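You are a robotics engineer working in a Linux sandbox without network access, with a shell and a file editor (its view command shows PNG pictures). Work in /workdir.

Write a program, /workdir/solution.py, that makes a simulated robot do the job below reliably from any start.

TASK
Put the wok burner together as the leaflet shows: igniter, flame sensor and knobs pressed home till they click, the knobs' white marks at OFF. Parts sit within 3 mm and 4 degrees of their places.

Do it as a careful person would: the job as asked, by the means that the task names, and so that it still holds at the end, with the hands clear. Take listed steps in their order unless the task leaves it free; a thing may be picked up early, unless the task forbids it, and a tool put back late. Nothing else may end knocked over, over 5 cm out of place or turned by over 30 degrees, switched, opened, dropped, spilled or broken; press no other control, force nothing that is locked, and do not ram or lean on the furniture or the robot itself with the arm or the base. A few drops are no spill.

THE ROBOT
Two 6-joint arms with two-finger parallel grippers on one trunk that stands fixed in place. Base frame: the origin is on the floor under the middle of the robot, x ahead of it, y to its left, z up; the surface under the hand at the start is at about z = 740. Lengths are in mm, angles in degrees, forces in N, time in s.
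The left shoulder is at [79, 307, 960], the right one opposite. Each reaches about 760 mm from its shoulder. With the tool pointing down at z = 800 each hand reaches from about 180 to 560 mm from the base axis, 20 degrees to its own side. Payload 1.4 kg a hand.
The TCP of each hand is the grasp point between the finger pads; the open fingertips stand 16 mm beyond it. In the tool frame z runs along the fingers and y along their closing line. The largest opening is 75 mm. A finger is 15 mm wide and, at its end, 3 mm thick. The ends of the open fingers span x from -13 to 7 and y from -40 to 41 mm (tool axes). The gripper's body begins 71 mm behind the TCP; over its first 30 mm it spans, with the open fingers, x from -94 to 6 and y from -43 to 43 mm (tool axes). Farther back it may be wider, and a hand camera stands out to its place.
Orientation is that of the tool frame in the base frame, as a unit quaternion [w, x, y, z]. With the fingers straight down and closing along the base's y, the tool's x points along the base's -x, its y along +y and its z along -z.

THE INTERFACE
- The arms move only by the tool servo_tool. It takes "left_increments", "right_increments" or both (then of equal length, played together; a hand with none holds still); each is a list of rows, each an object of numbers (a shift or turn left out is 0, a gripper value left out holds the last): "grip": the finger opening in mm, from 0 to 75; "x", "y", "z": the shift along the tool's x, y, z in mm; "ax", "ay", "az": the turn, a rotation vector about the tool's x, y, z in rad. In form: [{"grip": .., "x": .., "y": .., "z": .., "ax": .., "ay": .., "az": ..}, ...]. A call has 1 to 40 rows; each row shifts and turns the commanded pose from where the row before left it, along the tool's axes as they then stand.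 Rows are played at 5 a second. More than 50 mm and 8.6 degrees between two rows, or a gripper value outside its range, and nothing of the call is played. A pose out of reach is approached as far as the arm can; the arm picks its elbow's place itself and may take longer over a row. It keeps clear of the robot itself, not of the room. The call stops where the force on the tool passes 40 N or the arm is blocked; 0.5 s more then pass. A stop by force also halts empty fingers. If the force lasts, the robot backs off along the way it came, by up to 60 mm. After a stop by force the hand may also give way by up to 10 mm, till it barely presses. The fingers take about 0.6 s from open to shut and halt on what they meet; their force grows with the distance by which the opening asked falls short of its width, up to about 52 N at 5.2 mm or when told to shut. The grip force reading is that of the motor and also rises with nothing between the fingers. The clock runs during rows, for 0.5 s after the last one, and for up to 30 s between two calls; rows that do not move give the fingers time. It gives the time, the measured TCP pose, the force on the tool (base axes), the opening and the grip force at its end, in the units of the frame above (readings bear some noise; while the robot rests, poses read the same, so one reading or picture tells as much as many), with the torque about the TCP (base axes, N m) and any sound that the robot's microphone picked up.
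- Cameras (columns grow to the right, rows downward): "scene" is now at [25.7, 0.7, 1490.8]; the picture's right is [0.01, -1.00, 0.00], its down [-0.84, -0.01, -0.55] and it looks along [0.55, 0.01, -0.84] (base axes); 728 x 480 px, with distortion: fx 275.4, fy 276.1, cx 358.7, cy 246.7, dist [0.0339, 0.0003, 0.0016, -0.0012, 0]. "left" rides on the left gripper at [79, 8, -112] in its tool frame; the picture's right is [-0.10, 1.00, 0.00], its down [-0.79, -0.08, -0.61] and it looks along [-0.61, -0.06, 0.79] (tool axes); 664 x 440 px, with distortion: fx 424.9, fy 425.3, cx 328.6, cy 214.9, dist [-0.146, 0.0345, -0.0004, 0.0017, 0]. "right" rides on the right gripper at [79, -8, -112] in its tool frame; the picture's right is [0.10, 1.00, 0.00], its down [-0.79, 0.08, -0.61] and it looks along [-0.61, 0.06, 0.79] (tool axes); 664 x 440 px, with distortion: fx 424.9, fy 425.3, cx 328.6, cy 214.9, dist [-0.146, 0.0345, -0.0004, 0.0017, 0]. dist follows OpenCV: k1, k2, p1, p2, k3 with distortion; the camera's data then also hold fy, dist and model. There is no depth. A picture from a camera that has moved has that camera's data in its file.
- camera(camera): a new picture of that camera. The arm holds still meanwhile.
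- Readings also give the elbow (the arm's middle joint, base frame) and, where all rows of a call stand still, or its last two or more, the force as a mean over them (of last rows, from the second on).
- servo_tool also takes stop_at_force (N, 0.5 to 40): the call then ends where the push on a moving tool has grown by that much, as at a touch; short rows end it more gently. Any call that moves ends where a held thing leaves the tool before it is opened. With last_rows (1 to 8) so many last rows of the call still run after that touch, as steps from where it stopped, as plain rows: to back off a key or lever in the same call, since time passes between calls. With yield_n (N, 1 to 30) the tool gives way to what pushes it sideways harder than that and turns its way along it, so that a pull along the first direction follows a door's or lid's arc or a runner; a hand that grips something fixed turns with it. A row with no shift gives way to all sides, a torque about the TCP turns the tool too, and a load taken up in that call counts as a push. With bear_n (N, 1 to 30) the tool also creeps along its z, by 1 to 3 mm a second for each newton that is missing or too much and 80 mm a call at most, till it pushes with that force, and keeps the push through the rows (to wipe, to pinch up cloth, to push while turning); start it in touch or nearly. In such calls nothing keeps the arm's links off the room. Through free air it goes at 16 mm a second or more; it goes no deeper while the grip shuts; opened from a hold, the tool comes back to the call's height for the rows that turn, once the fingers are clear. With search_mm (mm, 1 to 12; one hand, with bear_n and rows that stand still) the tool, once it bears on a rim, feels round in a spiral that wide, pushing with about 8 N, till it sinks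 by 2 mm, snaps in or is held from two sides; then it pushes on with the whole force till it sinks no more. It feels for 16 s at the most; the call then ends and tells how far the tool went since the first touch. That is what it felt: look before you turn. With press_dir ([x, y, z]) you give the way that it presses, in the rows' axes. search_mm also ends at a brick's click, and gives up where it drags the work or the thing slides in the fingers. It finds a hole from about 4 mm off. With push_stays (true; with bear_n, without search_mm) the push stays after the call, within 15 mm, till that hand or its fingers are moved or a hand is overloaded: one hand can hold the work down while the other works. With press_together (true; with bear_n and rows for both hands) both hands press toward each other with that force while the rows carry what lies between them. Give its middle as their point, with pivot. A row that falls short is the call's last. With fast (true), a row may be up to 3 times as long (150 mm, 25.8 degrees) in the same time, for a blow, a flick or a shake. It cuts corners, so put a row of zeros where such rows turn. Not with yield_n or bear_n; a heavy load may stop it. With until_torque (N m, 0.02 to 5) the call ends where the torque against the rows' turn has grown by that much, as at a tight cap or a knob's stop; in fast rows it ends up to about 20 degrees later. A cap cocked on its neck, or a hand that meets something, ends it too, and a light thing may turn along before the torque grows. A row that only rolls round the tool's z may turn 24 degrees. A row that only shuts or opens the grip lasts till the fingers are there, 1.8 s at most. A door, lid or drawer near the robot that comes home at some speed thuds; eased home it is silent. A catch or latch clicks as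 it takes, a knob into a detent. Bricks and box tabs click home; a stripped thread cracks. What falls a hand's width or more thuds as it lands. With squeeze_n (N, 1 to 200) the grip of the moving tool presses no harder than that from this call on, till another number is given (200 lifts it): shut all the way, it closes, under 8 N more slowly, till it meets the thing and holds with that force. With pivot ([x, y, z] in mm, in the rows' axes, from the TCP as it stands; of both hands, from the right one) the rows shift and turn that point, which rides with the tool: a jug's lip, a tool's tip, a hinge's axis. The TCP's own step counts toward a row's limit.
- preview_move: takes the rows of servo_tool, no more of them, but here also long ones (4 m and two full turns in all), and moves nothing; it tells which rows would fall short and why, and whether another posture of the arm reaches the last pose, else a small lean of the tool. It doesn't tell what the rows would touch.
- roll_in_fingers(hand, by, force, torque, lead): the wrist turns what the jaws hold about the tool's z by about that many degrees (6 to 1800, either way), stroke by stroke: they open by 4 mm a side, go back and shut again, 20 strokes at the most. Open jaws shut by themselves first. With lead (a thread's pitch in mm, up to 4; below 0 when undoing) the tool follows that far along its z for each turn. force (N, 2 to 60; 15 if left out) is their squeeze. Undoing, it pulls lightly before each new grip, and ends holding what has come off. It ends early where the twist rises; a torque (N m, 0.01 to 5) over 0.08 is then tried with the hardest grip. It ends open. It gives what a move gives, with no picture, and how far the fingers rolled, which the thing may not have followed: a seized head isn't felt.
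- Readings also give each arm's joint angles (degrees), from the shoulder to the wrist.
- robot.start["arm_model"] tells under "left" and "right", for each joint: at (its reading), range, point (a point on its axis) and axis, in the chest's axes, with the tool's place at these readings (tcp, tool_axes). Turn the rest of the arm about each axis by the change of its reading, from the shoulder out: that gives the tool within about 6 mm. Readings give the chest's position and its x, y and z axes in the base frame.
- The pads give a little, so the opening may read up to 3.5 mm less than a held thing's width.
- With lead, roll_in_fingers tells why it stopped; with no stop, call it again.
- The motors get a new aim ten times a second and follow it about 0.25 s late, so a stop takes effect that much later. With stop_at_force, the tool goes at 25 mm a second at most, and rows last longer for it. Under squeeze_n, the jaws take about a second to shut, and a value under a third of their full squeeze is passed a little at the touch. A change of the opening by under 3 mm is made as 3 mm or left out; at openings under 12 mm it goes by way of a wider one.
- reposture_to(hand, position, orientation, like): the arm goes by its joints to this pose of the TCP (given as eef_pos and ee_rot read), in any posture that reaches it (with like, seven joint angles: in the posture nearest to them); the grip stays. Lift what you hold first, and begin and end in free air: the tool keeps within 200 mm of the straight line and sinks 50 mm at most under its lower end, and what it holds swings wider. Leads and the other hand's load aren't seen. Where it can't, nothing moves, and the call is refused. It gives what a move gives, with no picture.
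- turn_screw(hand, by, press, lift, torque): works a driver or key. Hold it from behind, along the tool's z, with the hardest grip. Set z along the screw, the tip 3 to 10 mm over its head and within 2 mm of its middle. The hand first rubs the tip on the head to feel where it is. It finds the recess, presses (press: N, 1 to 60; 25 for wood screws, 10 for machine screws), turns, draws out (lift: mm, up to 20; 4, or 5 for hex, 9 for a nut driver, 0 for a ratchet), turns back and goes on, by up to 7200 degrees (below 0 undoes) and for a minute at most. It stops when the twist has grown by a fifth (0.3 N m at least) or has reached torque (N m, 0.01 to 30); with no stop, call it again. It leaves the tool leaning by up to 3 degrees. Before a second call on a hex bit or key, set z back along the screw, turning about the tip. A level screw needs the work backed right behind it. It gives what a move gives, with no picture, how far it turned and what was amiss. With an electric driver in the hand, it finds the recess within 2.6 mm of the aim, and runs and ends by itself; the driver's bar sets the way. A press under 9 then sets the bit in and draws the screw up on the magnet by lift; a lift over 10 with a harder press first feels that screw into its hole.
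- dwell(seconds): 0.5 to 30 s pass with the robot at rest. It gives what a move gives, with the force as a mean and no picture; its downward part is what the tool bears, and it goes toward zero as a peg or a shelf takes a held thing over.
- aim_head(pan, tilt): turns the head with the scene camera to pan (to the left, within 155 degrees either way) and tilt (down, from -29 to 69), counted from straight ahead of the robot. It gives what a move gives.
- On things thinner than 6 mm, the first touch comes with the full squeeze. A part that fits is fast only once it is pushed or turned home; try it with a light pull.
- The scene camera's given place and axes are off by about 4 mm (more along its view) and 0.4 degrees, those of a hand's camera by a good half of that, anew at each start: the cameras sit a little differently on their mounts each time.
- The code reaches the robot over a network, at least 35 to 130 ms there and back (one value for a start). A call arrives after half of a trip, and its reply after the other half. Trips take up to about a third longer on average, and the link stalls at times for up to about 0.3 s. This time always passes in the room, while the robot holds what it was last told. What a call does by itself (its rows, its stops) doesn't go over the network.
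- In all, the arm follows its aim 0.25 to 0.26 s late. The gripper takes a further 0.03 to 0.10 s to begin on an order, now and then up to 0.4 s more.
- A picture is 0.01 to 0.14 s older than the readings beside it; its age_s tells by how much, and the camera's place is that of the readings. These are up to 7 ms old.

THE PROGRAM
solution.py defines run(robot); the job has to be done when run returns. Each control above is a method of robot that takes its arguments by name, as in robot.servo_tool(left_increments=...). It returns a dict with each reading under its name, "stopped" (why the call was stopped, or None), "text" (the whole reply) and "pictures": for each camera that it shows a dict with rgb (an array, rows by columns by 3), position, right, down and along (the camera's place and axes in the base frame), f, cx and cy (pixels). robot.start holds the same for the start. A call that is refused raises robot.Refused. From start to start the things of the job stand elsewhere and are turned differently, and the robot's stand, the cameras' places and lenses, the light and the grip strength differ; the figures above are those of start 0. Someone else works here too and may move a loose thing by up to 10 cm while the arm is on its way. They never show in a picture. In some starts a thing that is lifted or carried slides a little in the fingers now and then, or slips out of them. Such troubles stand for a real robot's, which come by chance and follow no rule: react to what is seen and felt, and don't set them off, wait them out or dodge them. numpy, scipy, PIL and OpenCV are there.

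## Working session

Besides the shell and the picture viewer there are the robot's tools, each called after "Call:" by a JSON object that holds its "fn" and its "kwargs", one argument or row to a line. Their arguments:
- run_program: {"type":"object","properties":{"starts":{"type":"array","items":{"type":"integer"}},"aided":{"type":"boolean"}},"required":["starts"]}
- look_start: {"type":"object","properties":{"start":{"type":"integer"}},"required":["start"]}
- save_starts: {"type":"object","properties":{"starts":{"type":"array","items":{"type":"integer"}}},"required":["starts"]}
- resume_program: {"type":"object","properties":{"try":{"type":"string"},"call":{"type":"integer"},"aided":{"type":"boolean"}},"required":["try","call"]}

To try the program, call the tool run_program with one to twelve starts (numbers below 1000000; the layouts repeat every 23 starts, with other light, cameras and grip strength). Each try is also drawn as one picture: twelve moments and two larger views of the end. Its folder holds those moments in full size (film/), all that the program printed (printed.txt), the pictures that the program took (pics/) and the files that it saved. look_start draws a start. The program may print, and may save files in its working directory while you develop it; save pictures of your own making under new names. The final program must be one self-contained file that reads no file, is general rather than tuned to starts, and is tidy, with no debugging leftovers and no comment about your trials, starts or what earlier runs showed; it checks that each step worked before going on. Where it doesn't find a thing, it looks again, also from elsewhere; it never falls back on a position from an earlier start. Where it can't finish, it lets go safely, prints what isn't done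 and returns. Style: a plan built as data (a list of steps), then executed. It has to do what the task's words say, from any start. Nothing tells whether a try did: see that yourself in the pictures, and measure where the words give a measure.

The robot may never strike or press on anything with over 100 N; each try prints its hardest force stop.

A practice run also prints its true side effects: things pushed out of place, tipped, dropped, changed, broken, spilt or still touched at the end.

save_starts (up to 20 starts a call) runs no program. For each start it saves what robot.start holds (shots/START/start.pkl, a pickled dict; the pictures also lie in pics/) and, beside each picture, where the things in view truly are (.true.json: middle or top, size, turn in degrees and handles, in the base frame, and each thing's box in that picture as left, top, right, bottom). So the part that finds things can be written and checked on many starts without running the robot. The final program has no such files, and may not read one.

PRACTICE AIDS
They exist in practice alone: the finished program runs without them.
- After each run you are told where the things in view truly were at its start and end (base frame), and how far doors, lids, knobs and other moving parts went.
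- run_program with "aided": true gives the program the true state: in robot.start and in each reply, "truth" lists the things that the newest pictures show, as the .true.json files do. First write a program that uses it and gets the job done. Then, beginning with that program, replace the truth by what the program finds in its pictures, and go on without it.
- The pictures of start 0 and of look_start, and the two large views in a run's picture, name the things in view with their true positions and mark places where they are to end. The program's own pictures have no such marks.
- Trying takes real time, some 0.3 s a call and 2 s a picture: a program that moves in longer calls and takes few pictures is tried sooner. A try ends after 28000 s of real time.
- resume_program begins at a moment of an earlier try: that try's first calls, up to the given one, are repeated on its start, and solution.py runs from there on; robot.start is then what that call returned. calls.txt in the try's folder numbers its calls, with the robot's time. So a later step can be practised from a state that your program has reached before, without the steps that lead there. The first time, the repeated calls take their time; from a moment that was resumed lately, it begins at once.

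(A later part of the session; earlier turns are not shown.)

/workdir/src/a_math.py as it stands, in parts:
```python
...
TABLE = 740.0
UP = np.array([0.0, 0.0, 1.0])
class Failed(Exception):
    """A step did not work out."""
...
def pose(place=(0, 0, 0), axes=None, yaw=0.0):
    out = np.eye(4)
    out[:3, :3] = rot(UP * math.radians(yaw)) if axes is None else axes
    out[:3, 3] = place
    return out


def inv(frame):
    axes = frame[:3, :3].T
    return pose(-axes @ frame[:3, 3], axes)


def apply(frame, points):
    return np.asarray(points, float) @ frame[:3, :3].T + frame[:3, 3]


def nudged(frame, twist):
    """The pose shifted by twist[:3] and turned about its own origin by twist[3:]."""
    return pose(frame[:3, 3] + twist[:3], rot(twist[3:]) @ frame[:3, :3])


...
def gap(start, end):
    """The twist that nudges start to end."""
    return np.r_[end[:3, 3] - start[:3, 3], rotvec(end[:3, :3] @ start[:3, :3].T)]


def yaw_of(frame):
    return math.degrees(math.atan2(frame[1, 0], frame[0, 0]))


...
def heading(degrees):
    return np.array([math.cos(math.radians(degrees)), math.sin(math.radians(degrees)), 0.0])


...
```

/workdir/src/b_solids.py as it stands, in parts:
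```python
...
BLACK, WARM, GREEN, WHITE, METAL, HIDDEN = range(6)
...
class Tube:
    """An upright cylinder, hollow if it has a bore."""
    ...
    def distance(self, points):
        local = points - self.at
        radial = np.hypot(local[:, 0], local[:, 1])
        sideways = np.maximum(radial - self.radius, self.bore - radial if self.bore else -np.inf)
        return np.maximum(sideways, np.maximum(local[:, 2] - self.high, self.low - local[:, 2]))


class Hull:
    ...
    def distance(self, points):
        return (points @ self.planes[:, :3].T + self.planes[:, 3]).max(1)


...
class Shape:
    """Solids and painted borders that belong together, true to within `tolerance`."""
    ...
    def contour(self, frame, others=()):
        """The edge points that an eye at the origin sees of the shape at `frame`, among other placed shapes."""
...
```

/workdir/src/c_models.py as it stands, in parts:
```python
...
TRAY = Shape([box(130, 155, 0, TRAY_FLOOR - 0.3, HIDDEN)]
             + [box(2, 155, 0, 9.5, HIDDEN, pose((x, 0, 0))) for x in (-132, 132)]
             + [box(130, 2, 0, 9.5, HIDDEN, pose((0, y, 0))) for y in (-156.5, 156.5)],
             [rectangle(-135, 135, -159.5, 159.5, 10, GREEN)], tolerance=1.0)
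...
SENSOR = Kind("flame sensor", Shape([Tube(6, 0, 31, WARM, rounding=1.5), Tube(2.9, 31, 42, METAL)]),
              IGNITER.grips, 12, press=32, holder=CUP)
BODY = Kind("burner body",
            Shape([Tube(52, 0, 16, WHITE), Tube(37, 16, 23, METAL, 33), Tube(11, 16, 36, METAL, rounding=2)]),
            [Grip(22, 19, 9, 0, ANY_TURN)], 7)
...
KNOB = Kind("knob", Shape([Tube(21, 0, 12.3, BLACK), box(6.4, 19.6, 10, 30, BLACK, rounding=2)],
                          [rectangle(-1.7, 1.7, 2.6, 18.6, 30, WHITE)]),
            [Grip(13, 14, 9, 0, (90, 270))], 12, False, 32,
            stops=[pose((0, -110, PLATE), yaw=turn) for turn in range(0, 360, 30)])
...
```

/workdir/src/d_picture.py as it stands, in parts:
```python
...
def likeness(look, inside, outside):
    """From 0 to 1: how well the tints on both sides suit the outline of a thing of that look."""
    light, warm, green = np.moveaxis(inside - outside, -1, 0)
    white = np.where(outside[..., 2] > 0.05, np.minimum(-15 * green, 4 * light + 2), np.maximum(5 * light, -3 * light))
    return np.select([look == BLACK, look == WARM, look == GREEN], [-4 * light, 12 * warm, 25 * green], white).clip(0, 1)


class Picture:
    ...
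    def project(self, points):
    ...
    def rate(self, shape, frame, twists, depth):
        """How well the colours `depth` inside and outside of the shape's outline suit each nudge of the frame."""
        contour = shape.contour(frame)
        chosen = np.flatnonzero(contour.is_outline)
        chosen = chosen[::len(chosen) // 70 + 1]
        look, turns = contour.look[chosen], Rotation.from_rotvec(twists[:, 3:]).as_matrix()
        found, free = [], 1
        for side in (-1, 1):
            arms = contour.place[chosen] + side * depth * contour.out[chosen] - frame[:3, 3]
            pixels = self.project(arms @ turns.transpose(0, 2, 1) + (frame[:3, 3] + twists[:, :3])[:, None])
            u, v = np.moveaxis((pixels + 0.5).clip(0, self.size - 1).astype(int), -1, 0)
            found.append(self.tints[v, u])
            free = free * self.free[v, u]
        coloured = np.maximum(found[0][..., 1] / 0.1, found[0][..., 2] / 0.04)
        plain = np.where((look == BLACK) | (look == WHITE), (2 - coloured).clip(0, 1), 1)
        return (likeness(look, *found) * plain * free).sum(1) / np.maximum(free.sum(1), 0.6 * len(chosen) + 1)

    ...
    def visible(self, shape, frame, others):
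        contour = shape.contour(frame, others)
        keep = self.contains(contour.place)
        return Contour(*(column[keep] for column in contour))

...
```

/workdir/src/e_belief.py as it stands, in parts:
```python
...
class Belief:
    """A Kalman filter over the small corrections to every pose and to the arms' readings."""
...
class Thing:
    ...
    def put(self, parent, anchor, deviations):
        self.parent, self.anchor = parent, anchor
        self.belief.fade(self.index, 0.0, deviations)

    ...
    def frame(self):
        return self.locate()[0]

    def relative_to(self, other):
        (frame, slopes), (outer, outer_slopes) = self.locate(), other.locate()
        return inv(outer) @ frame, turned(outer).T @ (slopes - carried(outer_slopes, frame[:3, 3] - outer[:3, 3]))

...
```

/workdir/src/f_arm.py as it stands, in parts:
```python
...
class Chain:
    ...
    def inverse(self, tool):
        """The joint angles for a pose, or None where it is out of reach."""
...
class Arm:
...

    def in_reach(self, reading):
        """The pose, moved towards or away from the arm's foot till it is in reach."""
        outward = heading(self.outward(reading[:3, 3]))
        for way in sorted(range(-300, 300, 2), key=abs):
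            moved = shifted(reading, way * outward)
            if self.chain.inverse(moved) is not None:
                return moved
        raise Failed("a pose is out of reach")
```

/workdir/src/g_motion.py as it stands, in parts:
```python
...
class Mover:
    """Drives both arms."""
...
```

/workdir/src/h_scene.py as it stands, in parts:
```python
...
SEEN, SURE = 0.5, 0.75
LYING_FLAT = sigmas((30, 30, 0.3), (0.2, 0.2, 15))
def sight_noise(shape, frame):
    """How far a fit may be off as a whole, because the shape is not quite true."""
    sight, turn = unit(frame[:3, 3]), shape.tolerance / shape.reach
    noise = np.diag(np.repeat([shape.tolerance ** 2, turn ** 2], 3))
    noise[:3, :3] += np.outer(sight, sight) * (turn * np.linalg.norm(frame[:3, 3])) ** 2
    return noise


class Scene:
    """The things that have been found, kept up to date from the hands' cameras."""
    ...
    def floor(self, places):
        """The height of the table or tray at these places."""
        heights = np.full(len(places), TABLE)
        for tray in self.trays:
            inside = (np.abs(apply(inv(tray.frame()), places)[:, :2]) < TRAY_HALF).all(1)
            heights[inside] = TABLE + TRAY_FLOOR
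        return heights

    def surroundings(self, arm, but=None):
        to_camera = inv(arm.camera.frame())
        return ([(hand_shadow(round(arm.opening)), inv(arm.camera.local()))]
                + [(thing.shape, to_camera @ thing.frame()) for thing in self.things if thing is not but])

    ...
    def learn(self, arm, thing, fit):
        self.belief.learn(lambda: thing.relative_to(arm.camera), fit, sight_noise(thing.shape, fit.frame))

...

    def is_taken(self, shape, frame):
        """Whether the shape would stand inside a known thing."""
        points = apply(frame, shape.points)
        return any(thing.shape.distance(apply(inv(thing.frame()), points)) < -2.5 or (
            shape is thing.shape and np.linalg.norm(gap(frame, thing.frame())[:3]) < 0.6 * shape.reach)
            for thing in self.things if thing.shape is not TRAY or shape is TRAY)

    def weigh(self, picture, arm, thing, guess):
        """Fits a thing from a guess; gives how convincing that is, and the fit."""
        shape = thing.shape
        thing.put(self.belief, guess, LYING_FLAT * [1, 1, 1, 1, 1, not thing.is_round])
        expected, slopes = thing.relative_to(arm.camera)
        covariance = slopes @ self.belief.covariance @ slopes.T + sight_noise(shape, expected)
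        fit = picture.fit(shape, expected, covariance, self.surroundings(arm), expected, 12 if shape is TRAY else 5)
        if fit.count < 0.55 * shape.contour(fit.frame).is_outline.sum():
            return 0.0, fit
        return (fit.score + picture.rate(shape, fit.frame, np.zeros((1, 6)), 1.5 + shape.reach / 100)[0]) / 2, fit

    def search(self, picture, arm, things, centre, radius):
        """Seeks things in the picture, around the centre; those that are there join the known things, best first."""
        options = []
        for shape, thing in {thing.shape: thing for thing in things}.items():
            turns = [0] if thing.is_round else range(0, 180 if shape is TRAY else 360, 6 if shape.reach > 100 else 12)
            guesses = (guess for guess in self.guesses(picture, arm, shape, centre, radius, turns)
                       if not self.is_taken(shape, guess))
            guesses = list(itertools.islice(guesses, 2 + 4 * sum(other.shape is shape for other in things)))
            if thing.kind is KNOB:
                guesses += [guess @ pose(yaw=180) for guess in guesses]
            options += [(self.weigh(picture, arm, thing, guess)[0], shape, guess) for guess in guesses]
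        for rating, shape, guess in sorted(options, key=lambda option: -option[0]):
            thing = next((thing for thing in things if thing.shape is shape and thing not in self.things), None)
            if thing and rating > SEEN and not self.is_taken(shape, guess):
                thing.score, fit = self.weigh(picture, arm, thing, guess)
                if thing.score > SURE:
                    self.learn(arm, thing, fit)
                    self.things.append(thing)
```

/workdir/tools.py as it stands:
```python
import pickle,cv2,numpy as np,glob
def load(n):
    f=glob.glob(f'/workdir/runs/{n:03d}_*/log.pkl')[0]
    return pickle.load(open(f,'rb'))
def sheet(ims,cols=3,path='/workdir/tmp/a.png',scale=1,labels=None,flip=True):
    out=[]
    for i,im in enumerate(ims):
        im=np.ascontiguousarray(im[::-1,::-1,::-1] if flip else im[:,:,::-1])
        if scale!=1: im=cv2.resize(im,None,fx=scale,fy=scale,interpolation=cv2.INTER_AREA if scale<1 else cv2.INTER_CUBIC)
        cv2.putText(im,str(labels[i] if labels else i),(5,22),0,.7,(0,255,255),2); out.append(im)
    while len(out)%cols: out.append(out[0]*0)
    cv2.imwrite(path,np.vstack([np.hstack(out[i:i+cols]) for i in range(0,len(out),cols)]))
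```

```bash
cd /workdir && ls shots | head -50 | tr '\n' ' '; cat > tmp/q.py <<'E'
import sys; sys.path.insert(0,'/workdir')
from off import *
import glob
class R: pass
for st in range(23):
    f=f'/workdir/shots/{st}/start.pkl'
    if not os.path.exists(f): continue
    r=R();r.start=pickle.load(open(f,'rb'))
    m=Mover(r,Belief())
    for a in m.arms:
        j=a.chain.inverse(a.reading)
        if j is None or st in (0,20) or np.abs(j-a.joints).max()>.02: print(st,a.side,r.start[a.side+'_eef_pos'],r.start[a.side+'_ee_rot'],r.start[a.side+'_joint angles'],None if j is None else np.degrees(j))
print(np.degrees(a.chain.limits).T)
E
python tmp/q.py
```

```text
0 1 10 11 12 13 14 15 16 17 18 19 2 20 21 22 3 4 5 6 7 8 9 0 left [293.9, 414.6, 992.4] [0.001, 0.001, 1.0, 0.006] [-22.1, 5.9, 0.0, 95.6, 78.2, 90.6, -22.2] [-22.06   5.9   95.6   78.14  90.59 -22.16]
0 right [321.5, -228.5, 992.1] [-0.001, 0.001, 1.0, 0.003] [13.0, 9.2, 0.0, 91.9, 79.0, 89.7, 13.1] [12.96  9.16 92.   78.88 89.64 13.08]
5 right [251.6, -470.6, 1028.7] [0.001, 0.002, 1.0, -0.006] [-35.6, 4.6, 0.0, 88.7, 86.2, 90.6, -35.4] None
6 right [267.8, -453.8, 1029.4] [0.0, 0.002, 1.0, -0.008] [-31.0, 5.5, 0.0, 87.6, 86.4, 90.8, -30.8] None
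9 right [253.6, -475.4, 1025.7] [0.001, 0.002, 1.0, -0.007] [-36.1, 5.4, 0.0, 88.6, 85.5, 90.6, -36.0] None
20 left [283.6, 176.0, 1022.7] [-0.001, -0.001, 1.0, -0.002] [24.7, 5.7, 0.0, 88.9, 85.5, 89.8, 24.8] None
20 right [279.3, -443.9, 990.8] [0.001, 0.001, 1.0, -0.006] [-28.4, 5.7, 0.0, 96.1, 77.8, 90.5, -28.3] [-28.37   5.69  96.1   77.77  90.55 -28.26]
[[-145.  -85.   20.  -85.    5. -115.]
 [ 170.  115.  172.   85.  175.  115.]]
```

```bash
cd /workdir && python - <<'E'
import re
p='src/f_arm.py';s=open(p).read()
old=s[s.index('    def in_reach'):]
new='''    def in_reach(self, reading):
        """The pose, moved towards or away from the arm's foot, or else leant outwards, till it is in reach."""
        outward = heading(self.outward(reading[:3, 3]))
        for lean, way in itertools.product((0, 0.1, 0.2), sorted(range(-300, 300, 2), key=abs)):
            moved = nudged(reading, np.r_[way * outward, lean * np.cross(outward, UP)])
            if self.chain.inverse(moved) is not None:
                return moved
        raise Failed("a pose is out of reach")


'''
open(p,'w').write(s.replace(old,new))
E
cat > tmp/q.py <<'E'
import sys; sys.path.insert(0,'/workdir')
exec(open('/workdir/t5.py').read().split('for st in map')[0])
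ow=Scene.weigh
def weigh(s,pic,arm,t,g):
    r,fit=ow(s,pic,arm,t,g)
    if t.kind in (BODY,SENSOR): print('    ',t.kind.name,g[:3,3].round(),'%.2f sc %.2f n %d/%d'%(r,fit.score,fit.count,t.shape.contour(fit.frame).is_outline.sum()), 'rate %.2f'%pic.rate(t.shape, fit.frame, np.zeros((1, 6)), 1.5 + t.shape.reach / 100)[0])
    return r,fit
Scene.weigh=weigh
exec('for st in map'+open('/workdir/t5.py').read().split('for st in map')[1])
print([(t['name'],t['centre']) for t in r.truth.values() if 'body' in t['name'] or 'sensor' in t['name']])
E
python tmp/q.py 27
```

```text
START 27
  l 0 0.1 1.1 0.0 s f0.95 0.94/1
     burner body [500. 422. 744.] 0.42 sc 0.20 n 49/86 rate 0.63
     burner body [580. 297. 744.] 0.00 sc 0.67 n 45/86 rate 0.59
     burner body [665. 239. 740.] 0.00 sc 0.38 n 39/86 rate 0.39
     burner body [576. 221. 744.] 0.29 sc 0.20 n 69/87 rate 0.37
     burner body [589. 217. 740.] 0.31 sc 0.23 n 67/87 rate 0.39
     burner body [625. 217. 740.] 0.29 sc 0.20 n 68/87 rate 0.38
     flame sensor [385. 330. 744.] 0.50 sc 0.40 n 14/14 rate 0.59
     flame sensor [378. 320. 744.] 0.46 sc 0.35 n 16/16 rate 0.58
     flame sensor [393. 335. 744.] 0.67 sc 0.59 n 16/16 rate 0.75
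     flame sensor [403. 252. 744.] 0.50 sc 0.39 n 13/13 rate 0.62
     flame sensor [395. 255. 744.] 0.44 sc 0.33 n 15/15 rate 0.55
     flame sensor [388. 260. 744.] 0.42 sc 0.28 n 16/16 rate 0.56
  l 1 0.0 0.0 8.5 s f0.96 0.97/2 0.98/2 0.95/1 0.90/1
     burner body [588. 297. 744.] 0.63 sc 0.67 n 63/87 rate 0.59
     burner body [641. 230. 744.] 0.46 sc 0.36 n 50/86 rate 0.57
     burner body [628. 221. 744.] 0.32 sc 0.18 n 58/86 rate 0.47
     burner body [650. 216. 740.] 0.00 sc 0.30 n 36/86 rate 0.43
     burner body [686. 176. 740.] 0.35 sc 0.22 n 48/86 rate 0.47
     burner body [664. 225. 740.] 0.00 sc 0.37 n 31/87 rate 0.49
     flame sensor [609. 419. 744.] 0.57 sc 0.46 n 24/24 rate 0.68
     flame sensor [609. 447. 744.] 0.58 sc 0.41 n 23/23 rate 0.74
     flame sensor [624. 184. 740.] 0.46 sc 0.33 n 24/24 rate 0.60
     flame sensor [599. 444. 744.] 0.49 sc 0.24 n 23/23 rate 0.73
     flame sensor [599. 419. 744.] 0.47 sc 0.32 n 24/24 rate 0.63
     flame sensor [619. 444. 744.] 0.45 sc 0.26 n 24/23 rate 0.64
     burner body [588. 297. 744.] 0.61 sc 0.64 n 67/87 rate 0.59
  l 2 0.1 0.0 7.3 s f0.94 0.95/2 - 0.91/1 0.90/1 0.94/0
  l 3 0.0 0.0 2.3 s f0.96 0.90/1 - - - - 0.97/1
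  r 0 0.3 1.0 0.0 s f0.69 - - - - - 0.89/4 0.94/1
     burner body [ 534. -151.  744.] 0.26 sc 0.20 n 50/87 rate 0.31
     burner body [ 529. -177.  744.] 0.00 sc 0.11 n 47/87 rate 0.27
     burner body [400. -84. 740.] 0.15 sc 0.06 n 68/87 rate 0.23
     burner body [ 507. -151.  744.] 0.18 sc 0.13 n 63/87 rate 0.24
     burner body [ 529. -164.  744.] 0.12 sc 0.06 n 51/86 rate 0.17
     flame sensor [ 385. -306.  744.] 0.80 sc 0.74 n 16/16 rate 0.86
     flame sensor [ 388. -201.  744.] 0.69 sc 0.84 n 26/26 rate 0.54
     flame sensor [ 390. -298.  744.] 0.08 sc 0.00 n 16/15 rate 0.16
     flame sensor [ 383. -296.  744.] 0.26 sc 0.20 n 16/16 rate 0.33
     flame sensor [ 385. -208.  744.] 0.47 sc 0.50 n 26/26 rate 0.43
     flame sensor [ 385. -306.  744.] 0.61 sc 0.46 n 16/16 rate 0.77
     flame sensor [ 388. -201.  744.] 0.69 sc 0.84 n 26/26 rate 0.54
  r 1 0.1 0.0 8.5 s f0.85 - - - - - - 0.92/2 0.98/1 0.97/1 0.97/1 0.95/0
     burner body [ 714. -155.  740.] 0.26 sc 0.22 n 83/86 rate 0.30
     burner body [ 513. -347.  744.] 0.00 sc 0.05 n 44/87 rate 0.22
     burner body [ 710. -257.  740.] 0.00 sc 0.36 n 29/86 rate 0.21
     burner body [ 616. -347.  744.] 0.00 sc 0.23 n 34/87 rate 0.22
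  r 2 0.1 0.0 6.6 s f0.96 - - - - - 0.83/2 0.90/1 0.92/1 0.91/1 0.95/1 - 0.98/1 0.81/1
  r 3 0.2 0.0 0.0 s f0.96 0.79/2 - 0.95/2 0.94/0 0.76/2 0.82/2 0.91/1 - - - - - 0.93/2
   13 tray [-3. -3.] 180; ner cap [-1. -2.] 0; r crown [-1. -3.] 0; ap ring [-1. -3.] 0; r crown [-1. -3.] 0; base [-2. -4.] 0; tray [-5. -4.] 180; support [-3. -4.] -0; support [-4. -4.] -0; support [-3. -4.] -0; igniter [-4. -4.] 0; support [-3. -4.] -0; knob [-3. -4.] -3
[('burner body', [580.0, 300.0, 762.0]), ('flame sensor', [390.0, -295.0, 765.0])]
```

```bash
cd /workdir && cat >> tmp/q.py <<'E'
sheet([ims[1],ims[2],ims[5],ims[6]],2,flip=False,scale=1.3)
E
python tmp/q.py 27 >/dev/null
```

```text
(no output)
```

View /workdir/tmp/a.png

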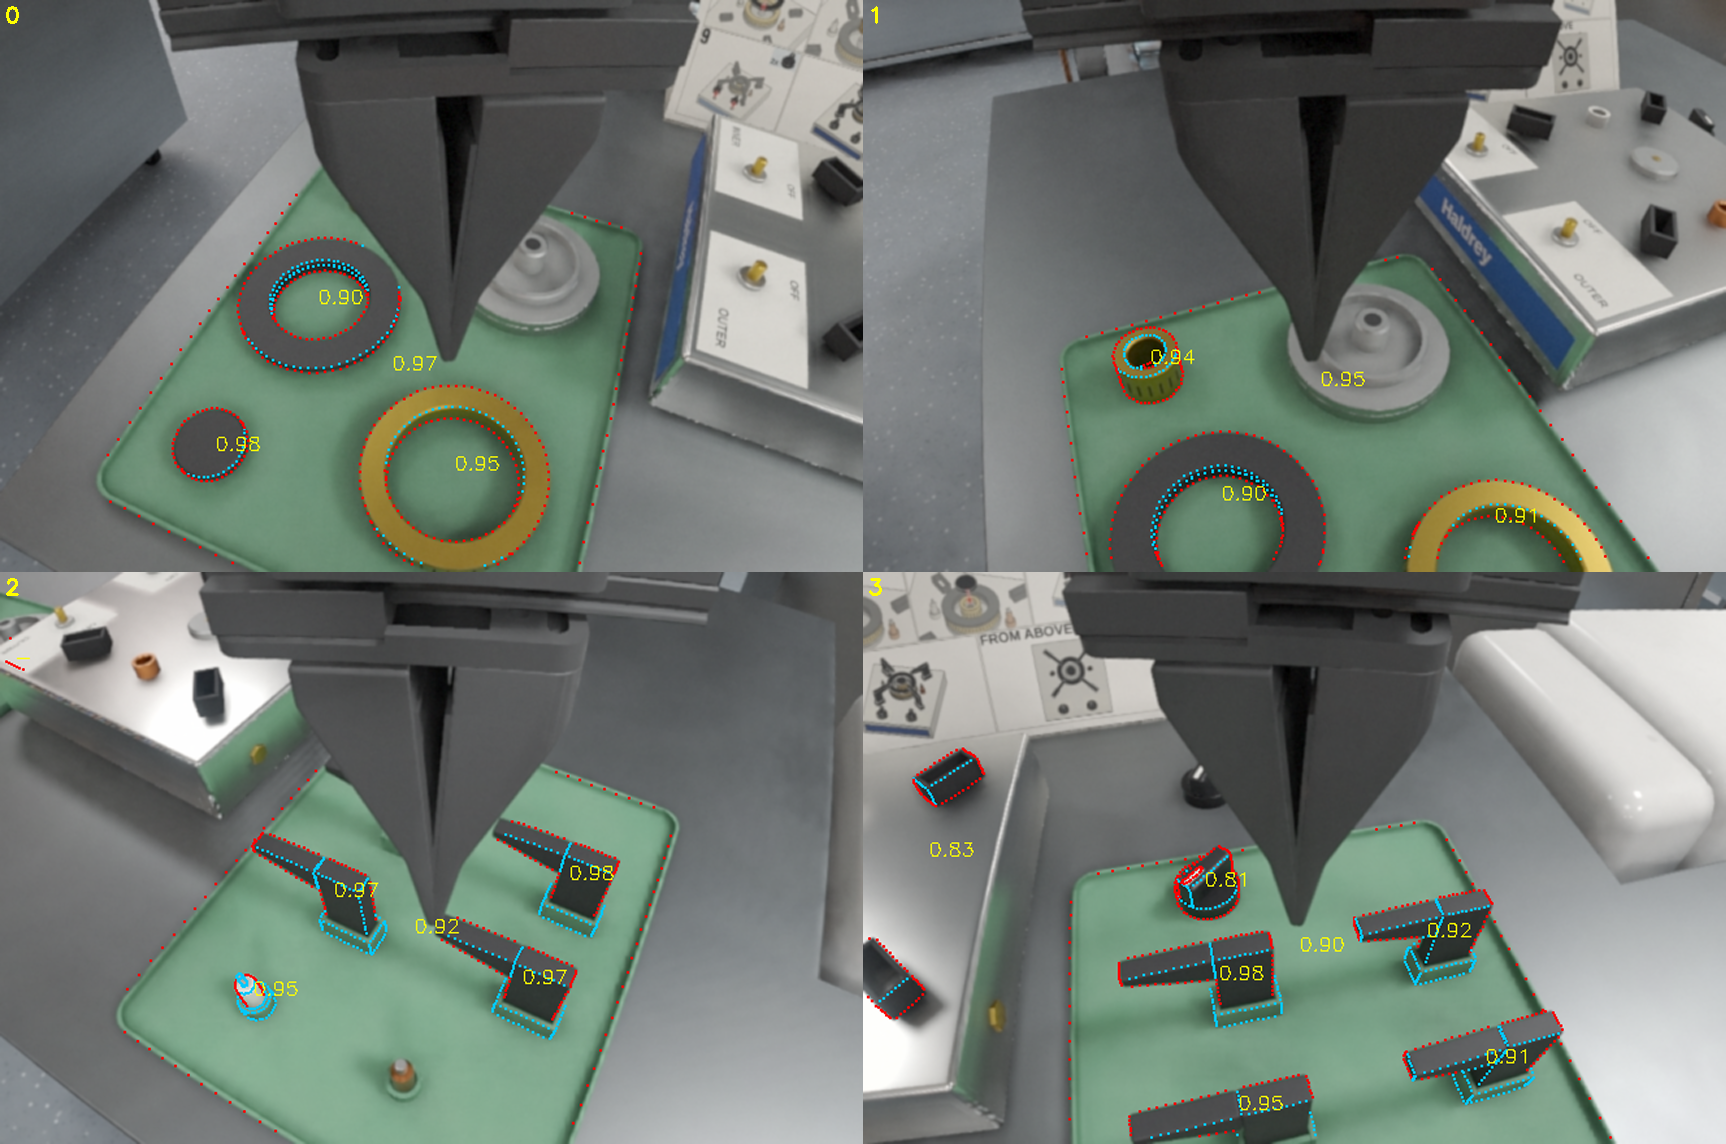

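```bash
cd /workdir && python - <<'E'
p='src/c_models.py';s=open(p).read()
s=s.replace('''            Shape([Tube(52, 0, 16, WHITE), Tube(37, 16, 23, METAL, 33), Tube(11, 16, 36, METAL, rounding=2)]),''','''            Shape([Tube(52, 0, 15.5, METAL), Tube(52, 15.5, 16, WHITE, rounding=0.2), Tube(37, 16, 23, METAL, 33),
                   Tube(11, 16, 36, METAL, rounding=2)]),''')
open(p,'w').write(s)
p='src/d_picture.py';s=open(p).read()
s=s.replace('''        plain = np.where((look == BLACK) | (look == WHITE), (2 - coloured).clip(0, 1), 1)
        return (likeness(look, *found) * plain * free)''','''        own = np.select([look == WARM, look == GREEN], [found[0][..., 1] / 0.1, 1], 2 - coloured).clip(0, 1)
        return (likeness(look, *found) * own * free)''')
open(p,'w').write(s)
p='src/h_scene.py';s=open(p).read()
old=s[s.index('    def weigh'):]
new='''    def weigh(self, picture, arm, thing, guess):
        """Fits a thing from a guess in the camera's frame; gives how convincing that is, and the fit."""
        shape, place = thing.shape, arm.camera.frame() @ guess
        level = pose((*place[:2, 3], TABLE if shape.reach > 100 else self.floor(place[None, :3, 3])[0]), yaw=yaw_of(place))
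        thing.put(self.belief, level, LYING_FLAT * [1, 1, 1, 1, 1, not thing.is_round])
        expected, slopes = thing.relative_to(arm.camera)
        covariance = slopes @ self.belief.covariance @ slopes.T + sight_noise(shape, expected)
        fit = picture.fit(shape, expected, covariance, self.surroundings(arm), guess, 12 if shape is TRAY else 5)
        if fit.count < 0.55 * shape.contour(fit.frame).is_outline.sum():
            return 0.0, fit
        return (fit.score + picture.rate(shape, fit.frame, np.zeros((1, 6)), 1.5 + shape.reach / 100)[0]) / 2, fit

    def search(self, picture, arm, things, centre, radius):
        """Seeks things in the picture, around the centre; those that are there join the known things, best first."""
        options, to_camera = [], inv(arm.camera.frame())
        for shape, thing in {thing.shape: thing for thing in things}.items():
            turns = [0] if thing.is_round else range(0, 180 if shape is TRAY else 360, 6 if shape.reach > 100 else 12)
            guesses = (guess for guess in self.guesses(picture, arm, shape, centre, radius, turns)
                       if not self.is_taken(shape, guess))
            guesses = list(itertools.islice(guesses, 2 + 4 * sum(other.shape is shape for other in things)))
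            if thing.kind is KNOB:
                guesses += [guess @ pose(yaw=180) for guess in guesses]
            options += [(*self.weigh(picture, arm, thing, to_camera @ guess), shape) for guess in guesses]
        for rating, fit, shape in sorted(options, key=lambda option: -option[0]):
            thing = next((thing for thing in things if thing.shape is shape and thing not in self.things), None)
            if thing and rating > SEEN and not self.is_taken(shape, arm.camera.frame() @ fit.frame):
                thing.score, fit = self.weigh(picture, arm, thing, fit.frame)
                if thing.score > SURE:
                    self.learn(arm, thing, fit)
                    self.things.append(thing)


'''
open(p,'w').write(s.replace(old,new))
E
python t5.py 27 23 33 45 | grep -v '^  [lr] '; python -c "
import json;d=json.load(open('/workdir/shots/0/pics/'+[f for f in __import__('os').listdir('/workdir/shots/0/pics') if 'scene' in f and 'true' in f][0]));print(str(d)[:1500])"
```

```text
START 27
   14 tray [-3. -4.] 180; ner cap [-0. -3.] 0; r crown [-2. -3.] 0; ap ring [-1. -4.] 0; er body!!outer cap ring [-2. -6.] 0; r crown [-1. -4.] 0; base [-2. -4.] 0; tray [-5. -4.] 180; support [-3. -5.] -0; support [-4. -4.] -0; support [-3. -4.] -0; igniter [-4. -4.] 0; support [-3. -4.] -0; knob [-3. -5.] -3
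START 23
   12 tray [-18.   6.] -179; r crown [-15.   5.] 0; ner cap [-18.   4.] 0; er body [-15.   9.] 0; ap ring [-17.   8.] 0; base [-8. 10.] 1; tray [0. 7.] -178; support [-1.  8.] 2; support [-1.  7.] 2; igniter [-2.  4.] 0; support [2. 5.] 2; support [2. 8.] 2
START 33
   13 tray [  5. -15.] 177; ner cap [  9. -12.] 0; r crown [  4. -14.] 0; er body!!outer cap ring [  6. -18.] 0; r crown [  6. -21.] 0; base [ -2. -20.] -1; tray [-10. -12.] 178; support [ -7. -10.] -2; support [-11. -11.] -2; igniter [-7. -8.] 0; knob [-12. -16.] -3; support [-11. -13.] -2; support [ -7. -13.] -2
START 45
   14 tray [0. 6.] -179; ner cap [2. 5.] 0; r crown [5. 5.] 0; er body [5. 8.] 0; ap ring [3. 6.] 0; r crown [3. 8.] 0; base [8. 7.] 0; tray [12.  6.] -179; support [15.  4.] 1; support [13.  5.] 1; support [15.  5.] 1; igniter [12.  3.] 0; support [13.  6.] 1; knob [13.  7.] -2
{'time_s': 0.0, 'things': [{'name': 'wok burner base', 'centre': [607.0, -52.0, 783.0], 'size': [260.0, 290.0, 86.0], 'yaw': -99.0, 'tilt': 0, 'foot_top_z': [740.0, 826.0], 'box': [330, 179, 421, 265]}, {'name': 'burner body', 'centre': [580.0, 212.0, 762.0], 'size': [104.0, 104.0, 36.0], 'yaw': -89.0, 'tilt': 0, 'foot_top_z': [744.0, 780.0], 'box': [284, 217, 317, 244]}, {'name': 'outer crown', 'centre': [420.0, 209.0, 752.0], 'size': [104.0, 104.0, 17.0], 'yaw': -89.0, 'tilt': 0, 'foot_top_z': [744.0, 761.0], 'box': [277, 256, 313, 289]}, {'name': 'outer cap ring', 'centre': [497.0, 333.0, 750.0], 'size': [108.0, 108.0, 13.0], 'yaw': -89.0, 'tilt': 0, 'foot_top_z': [744.0, 757.0], 'box': [242, 236, 277, 266]}, {'name': 'inner crown', 'centre': [607.0, 347.0, 758.0], 'size': [38.0, 38.0, 28.0], 'yaw': -89.0, 'tilt': 0, 'foot_top_z': [744.0, 772.0], 'box': [255, 216, 269, 230]}, {'name': 'inner cap', 'centre':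 [382.0, 343.0, 751.0], 'size': [42.0, 42.0, 14.0], 'yaw': -89.0, 'tilt': 0, 'foot_top_z': [744.0, 758.0], 'box': [241, 276, 255, 290]}, {'name': 'pan support', 'centre': [449.0, -300.0, 777.0], 'size': [75.0, 12.0, 66.0], 'yaw': -91.0, 'tilt': 0, 'foot_top_z': [744.0, 810.0], 'box': [457, 253, 479, 266]}, {'name': 'pan support', 'centre': [448.0, -419.0, 777.0], 'size': [75.0, 12.0, 66.0], 'yaw': -91.0, 'tilt': 0, 'foot_top_z': [744.0, 810.0], 'box': [499, 253, 521, 266]}, {'name': 'pan support', 'centre': [524.0, -300.0, 777.0], 'size': [75.0, 12.0, 66.0], 'yaw': -91.0
```

```bash
cd /workdir && python - <<'E'
p='src/d_picture.py';s=open(p).read()
s=s.replace("4 * light + 2)","5 * light + 1.7)")
open(p,'w').write(s)
p='src/h_scene.py';s=open(p).read()
old=s[s.index('    def is_taken'):s.index('    def weigh')]
new='''    def is_taken(self, shape, frame):
        """Whether the shape would stand inside a known thing."""
        return any(clearance(shape, frame, thing.shape, thing.frame()) < -2.5 or (
            shape is thing.shape and np.linalg.norm(gap(frame, thing.frame())[:3]) < 0.6 * shape.reach)
            for thing in self.things if (thing.shape is TRAY) == (shape is TRAY))

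'''
open(p,'w').write(s.replace(old,new))
p='src/b_solids.py';s=open(p).read()
s=s.rstrip('\n')+'''


def clearance(shape, frame, other, other_frame):
    """Roughly the gap between two placed shapes; below zero where they overlap."""
    between = inv(other_frame) @ frame
    apart = np.linalg.norm(apply(between, shape.middle) - other.middle) - shape.reach - other.reach
    if apart > 10:
        return apart
    return min(other.distance(apply(between, shape.points)), shape.distance(apply(inv(between), other.points)))


'''
s=s.replace("between = inv(other_frame) @ frame","relative = inv(other_frame) @ frame").replace("apply(between,","apply(relative,").replace("inv(between)","inv(relative)")
open(p,'w').write(s)
E
cat > tmp/q.py <<'E'
import sys; sys.path.insert(0,'/workdir')
exec(open('/workdir/t5.py').read().split('for st in map')[0])
ow=Scene.weigh;crops=[]
def weigh(s,pic,arm,t,g):
    r,fit=ow(s,pic,arm,t,g)
    if t.kind in (SENSOR,) and r>.6:
        print('    ',t.kind.name,(arm.camera.frame()@fit.frame)[:3,3].round(),'%.2f sc %.2f n %d/%d'%(r,fit.score,fit.count,t.shape.contour(fit.frame).is_outline.sum()), 'rate %.2f'%pic.rate(t.shape, fit.frame, np.zeros((1, 6)), 1.5 + t.shape.reach / 100)[0])
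        c=pic.visible(t.shape,fit.frame,[]);P=pic.project(c.place);m=P.mean(0).astype(int)
        im=cv2.resize(cv2.getRectSubPix(pic.rgb,(61,61),(float(m[0]),float(m[1]))).astype(np.uint8),None,fx=6,fy=6,interpolation=cv2.INTER_CUBIC)
        for p,o in zip(P,c.is_outline):
            cv2.circle(im,tuple(int(x) for x in ((p-m+30.5)*6).round()),2,(255,0,0) if o else (0,200,255),-1)
        crops.append(im)
    return r,fit
Scene.weigh=weigh
exec('for st in map'+open('/workdir/t5.py').read().split('for st in map')[1])
sheet(crops[:15],5)
E
python tmp/q.py 27 23 33 45 | grep -v '^  [lr] '
```

```text
START 27
     flame sensor [394. 335. 745.] 0.67 sc 0.59 n 16/16 rate 0.75
     flame sensor [ 385. -302.  745.] 0.70 sc 0.74 n 16/16 rate 0.66
     flame sensor [ 387. -302.  745.] 0.70 sc 0.74 n 16/16 rate 0.66
   14 tray [-3. -4.] 180; ner cap [-1. -2.] 0; r crown [-2. -3.] 0; ap ring [-1. -3.] 0; er body [-1. -3.] 0; r crown [-1. -3.] 0; base [-2. -3.] 0; tray [-5. -3.] 180; support [-3. -4.] -0; support [-4. -4.] -0; support [-3. -4.] -0; igniter [-4. -4.] 0; support [-3. -3.] -0; knob [-3. -4.] -3
START 23
     flame sensor [419. 246. 745.] 0.78 sc 0.71 n 28/28 rate 0.85
     flame sensor [423. 243. 745.] 0.70 sc 0.59 n 28/28 rate 0.80
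     flame sensor [406. 250. 747.] 0.73 sc 0.58 n 28/28 rate 0.88
   12 tray [-18.   6.] -179; r crown [-15.   5.] 0; ner cap [-18.   4.] 0; er body [-15.   9.] 0; ap ring [-17.   8.] 0; base [-8. 10.] 1; tray [0. 7.] -178; support [-1.  8.] 2; support [-1.  7.] 2; igniter [-2.  4.] 0; support [2. 5.] 2; support [2. 8.] 2
START 33
     flame sensor [420. 243. 746.] 0.69 sc 0.52 n 30/30 rate 0.86
     flame sensor [428. 242. 745.] 0.68 sc 0.51 n 30/30 rate 0.84
     flame sensor [408. 323. 746.] 0.74 sc 0.69 n 30/30 rate 0.80
     flame sensor [417. 328. 747.] 0.82 sc 0.78 n 28/28 rate 0.86
     flame sensor [ 384. -302.  745.] 0.66 sc 0.67 n 16/16 rate 0.65
   14 tray [  6. -13.] 177; ner cap [ 10. -10.] 0; r crown [  5. -12.] 0; er body [  6. -17.] 0; ap ring [ 10. -14.] 0; r crown [ 10. -17.] 0; base [ -2. -19.] -1; tray [-11. -10.] 178; support [-7. -9.] -2; support [-12.  -9.] -2; igniter [-7. -7.] 0; knob [-14. -15.] -3; support [-12. -12.] -2; support [ -8. -12.] -3
START 45
     flame sensor [416. 259. 749.] 0.78 sc 0.67 n 30/30 rate 0.88
     flame sensor [403. 338. 747.] 0.77 sc 0.66 n 30/30 rate 0.89
     flame sensor [427. 258. 745.] 0.67 sc 0.52 n 28/28 rate 0.81
     flame sensor [ 395. -298.  746.] 0.62 sc 0.62 n 16/16 rate 0.62
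     flame sensor [ 402. -296.  745.] 0.62 sc 0.64 n 16/16 rate 0.60
   14 tray [0. 6.] -179; ner cap [2. 5.] 0; r crown [5. 5.] 0; er body [5. 8.] 0; ap ring [3. 6.] 0; r crown [3. 8.] 0; base [8. 7.] 0; tray [12.  6.] -179; support [15.  4.] 1; support [13.  5.] 1; support [15.  5.] 1; igniter [12.  3.] 0; support [13.  6.] 1; knob [13.  7.] -2
```

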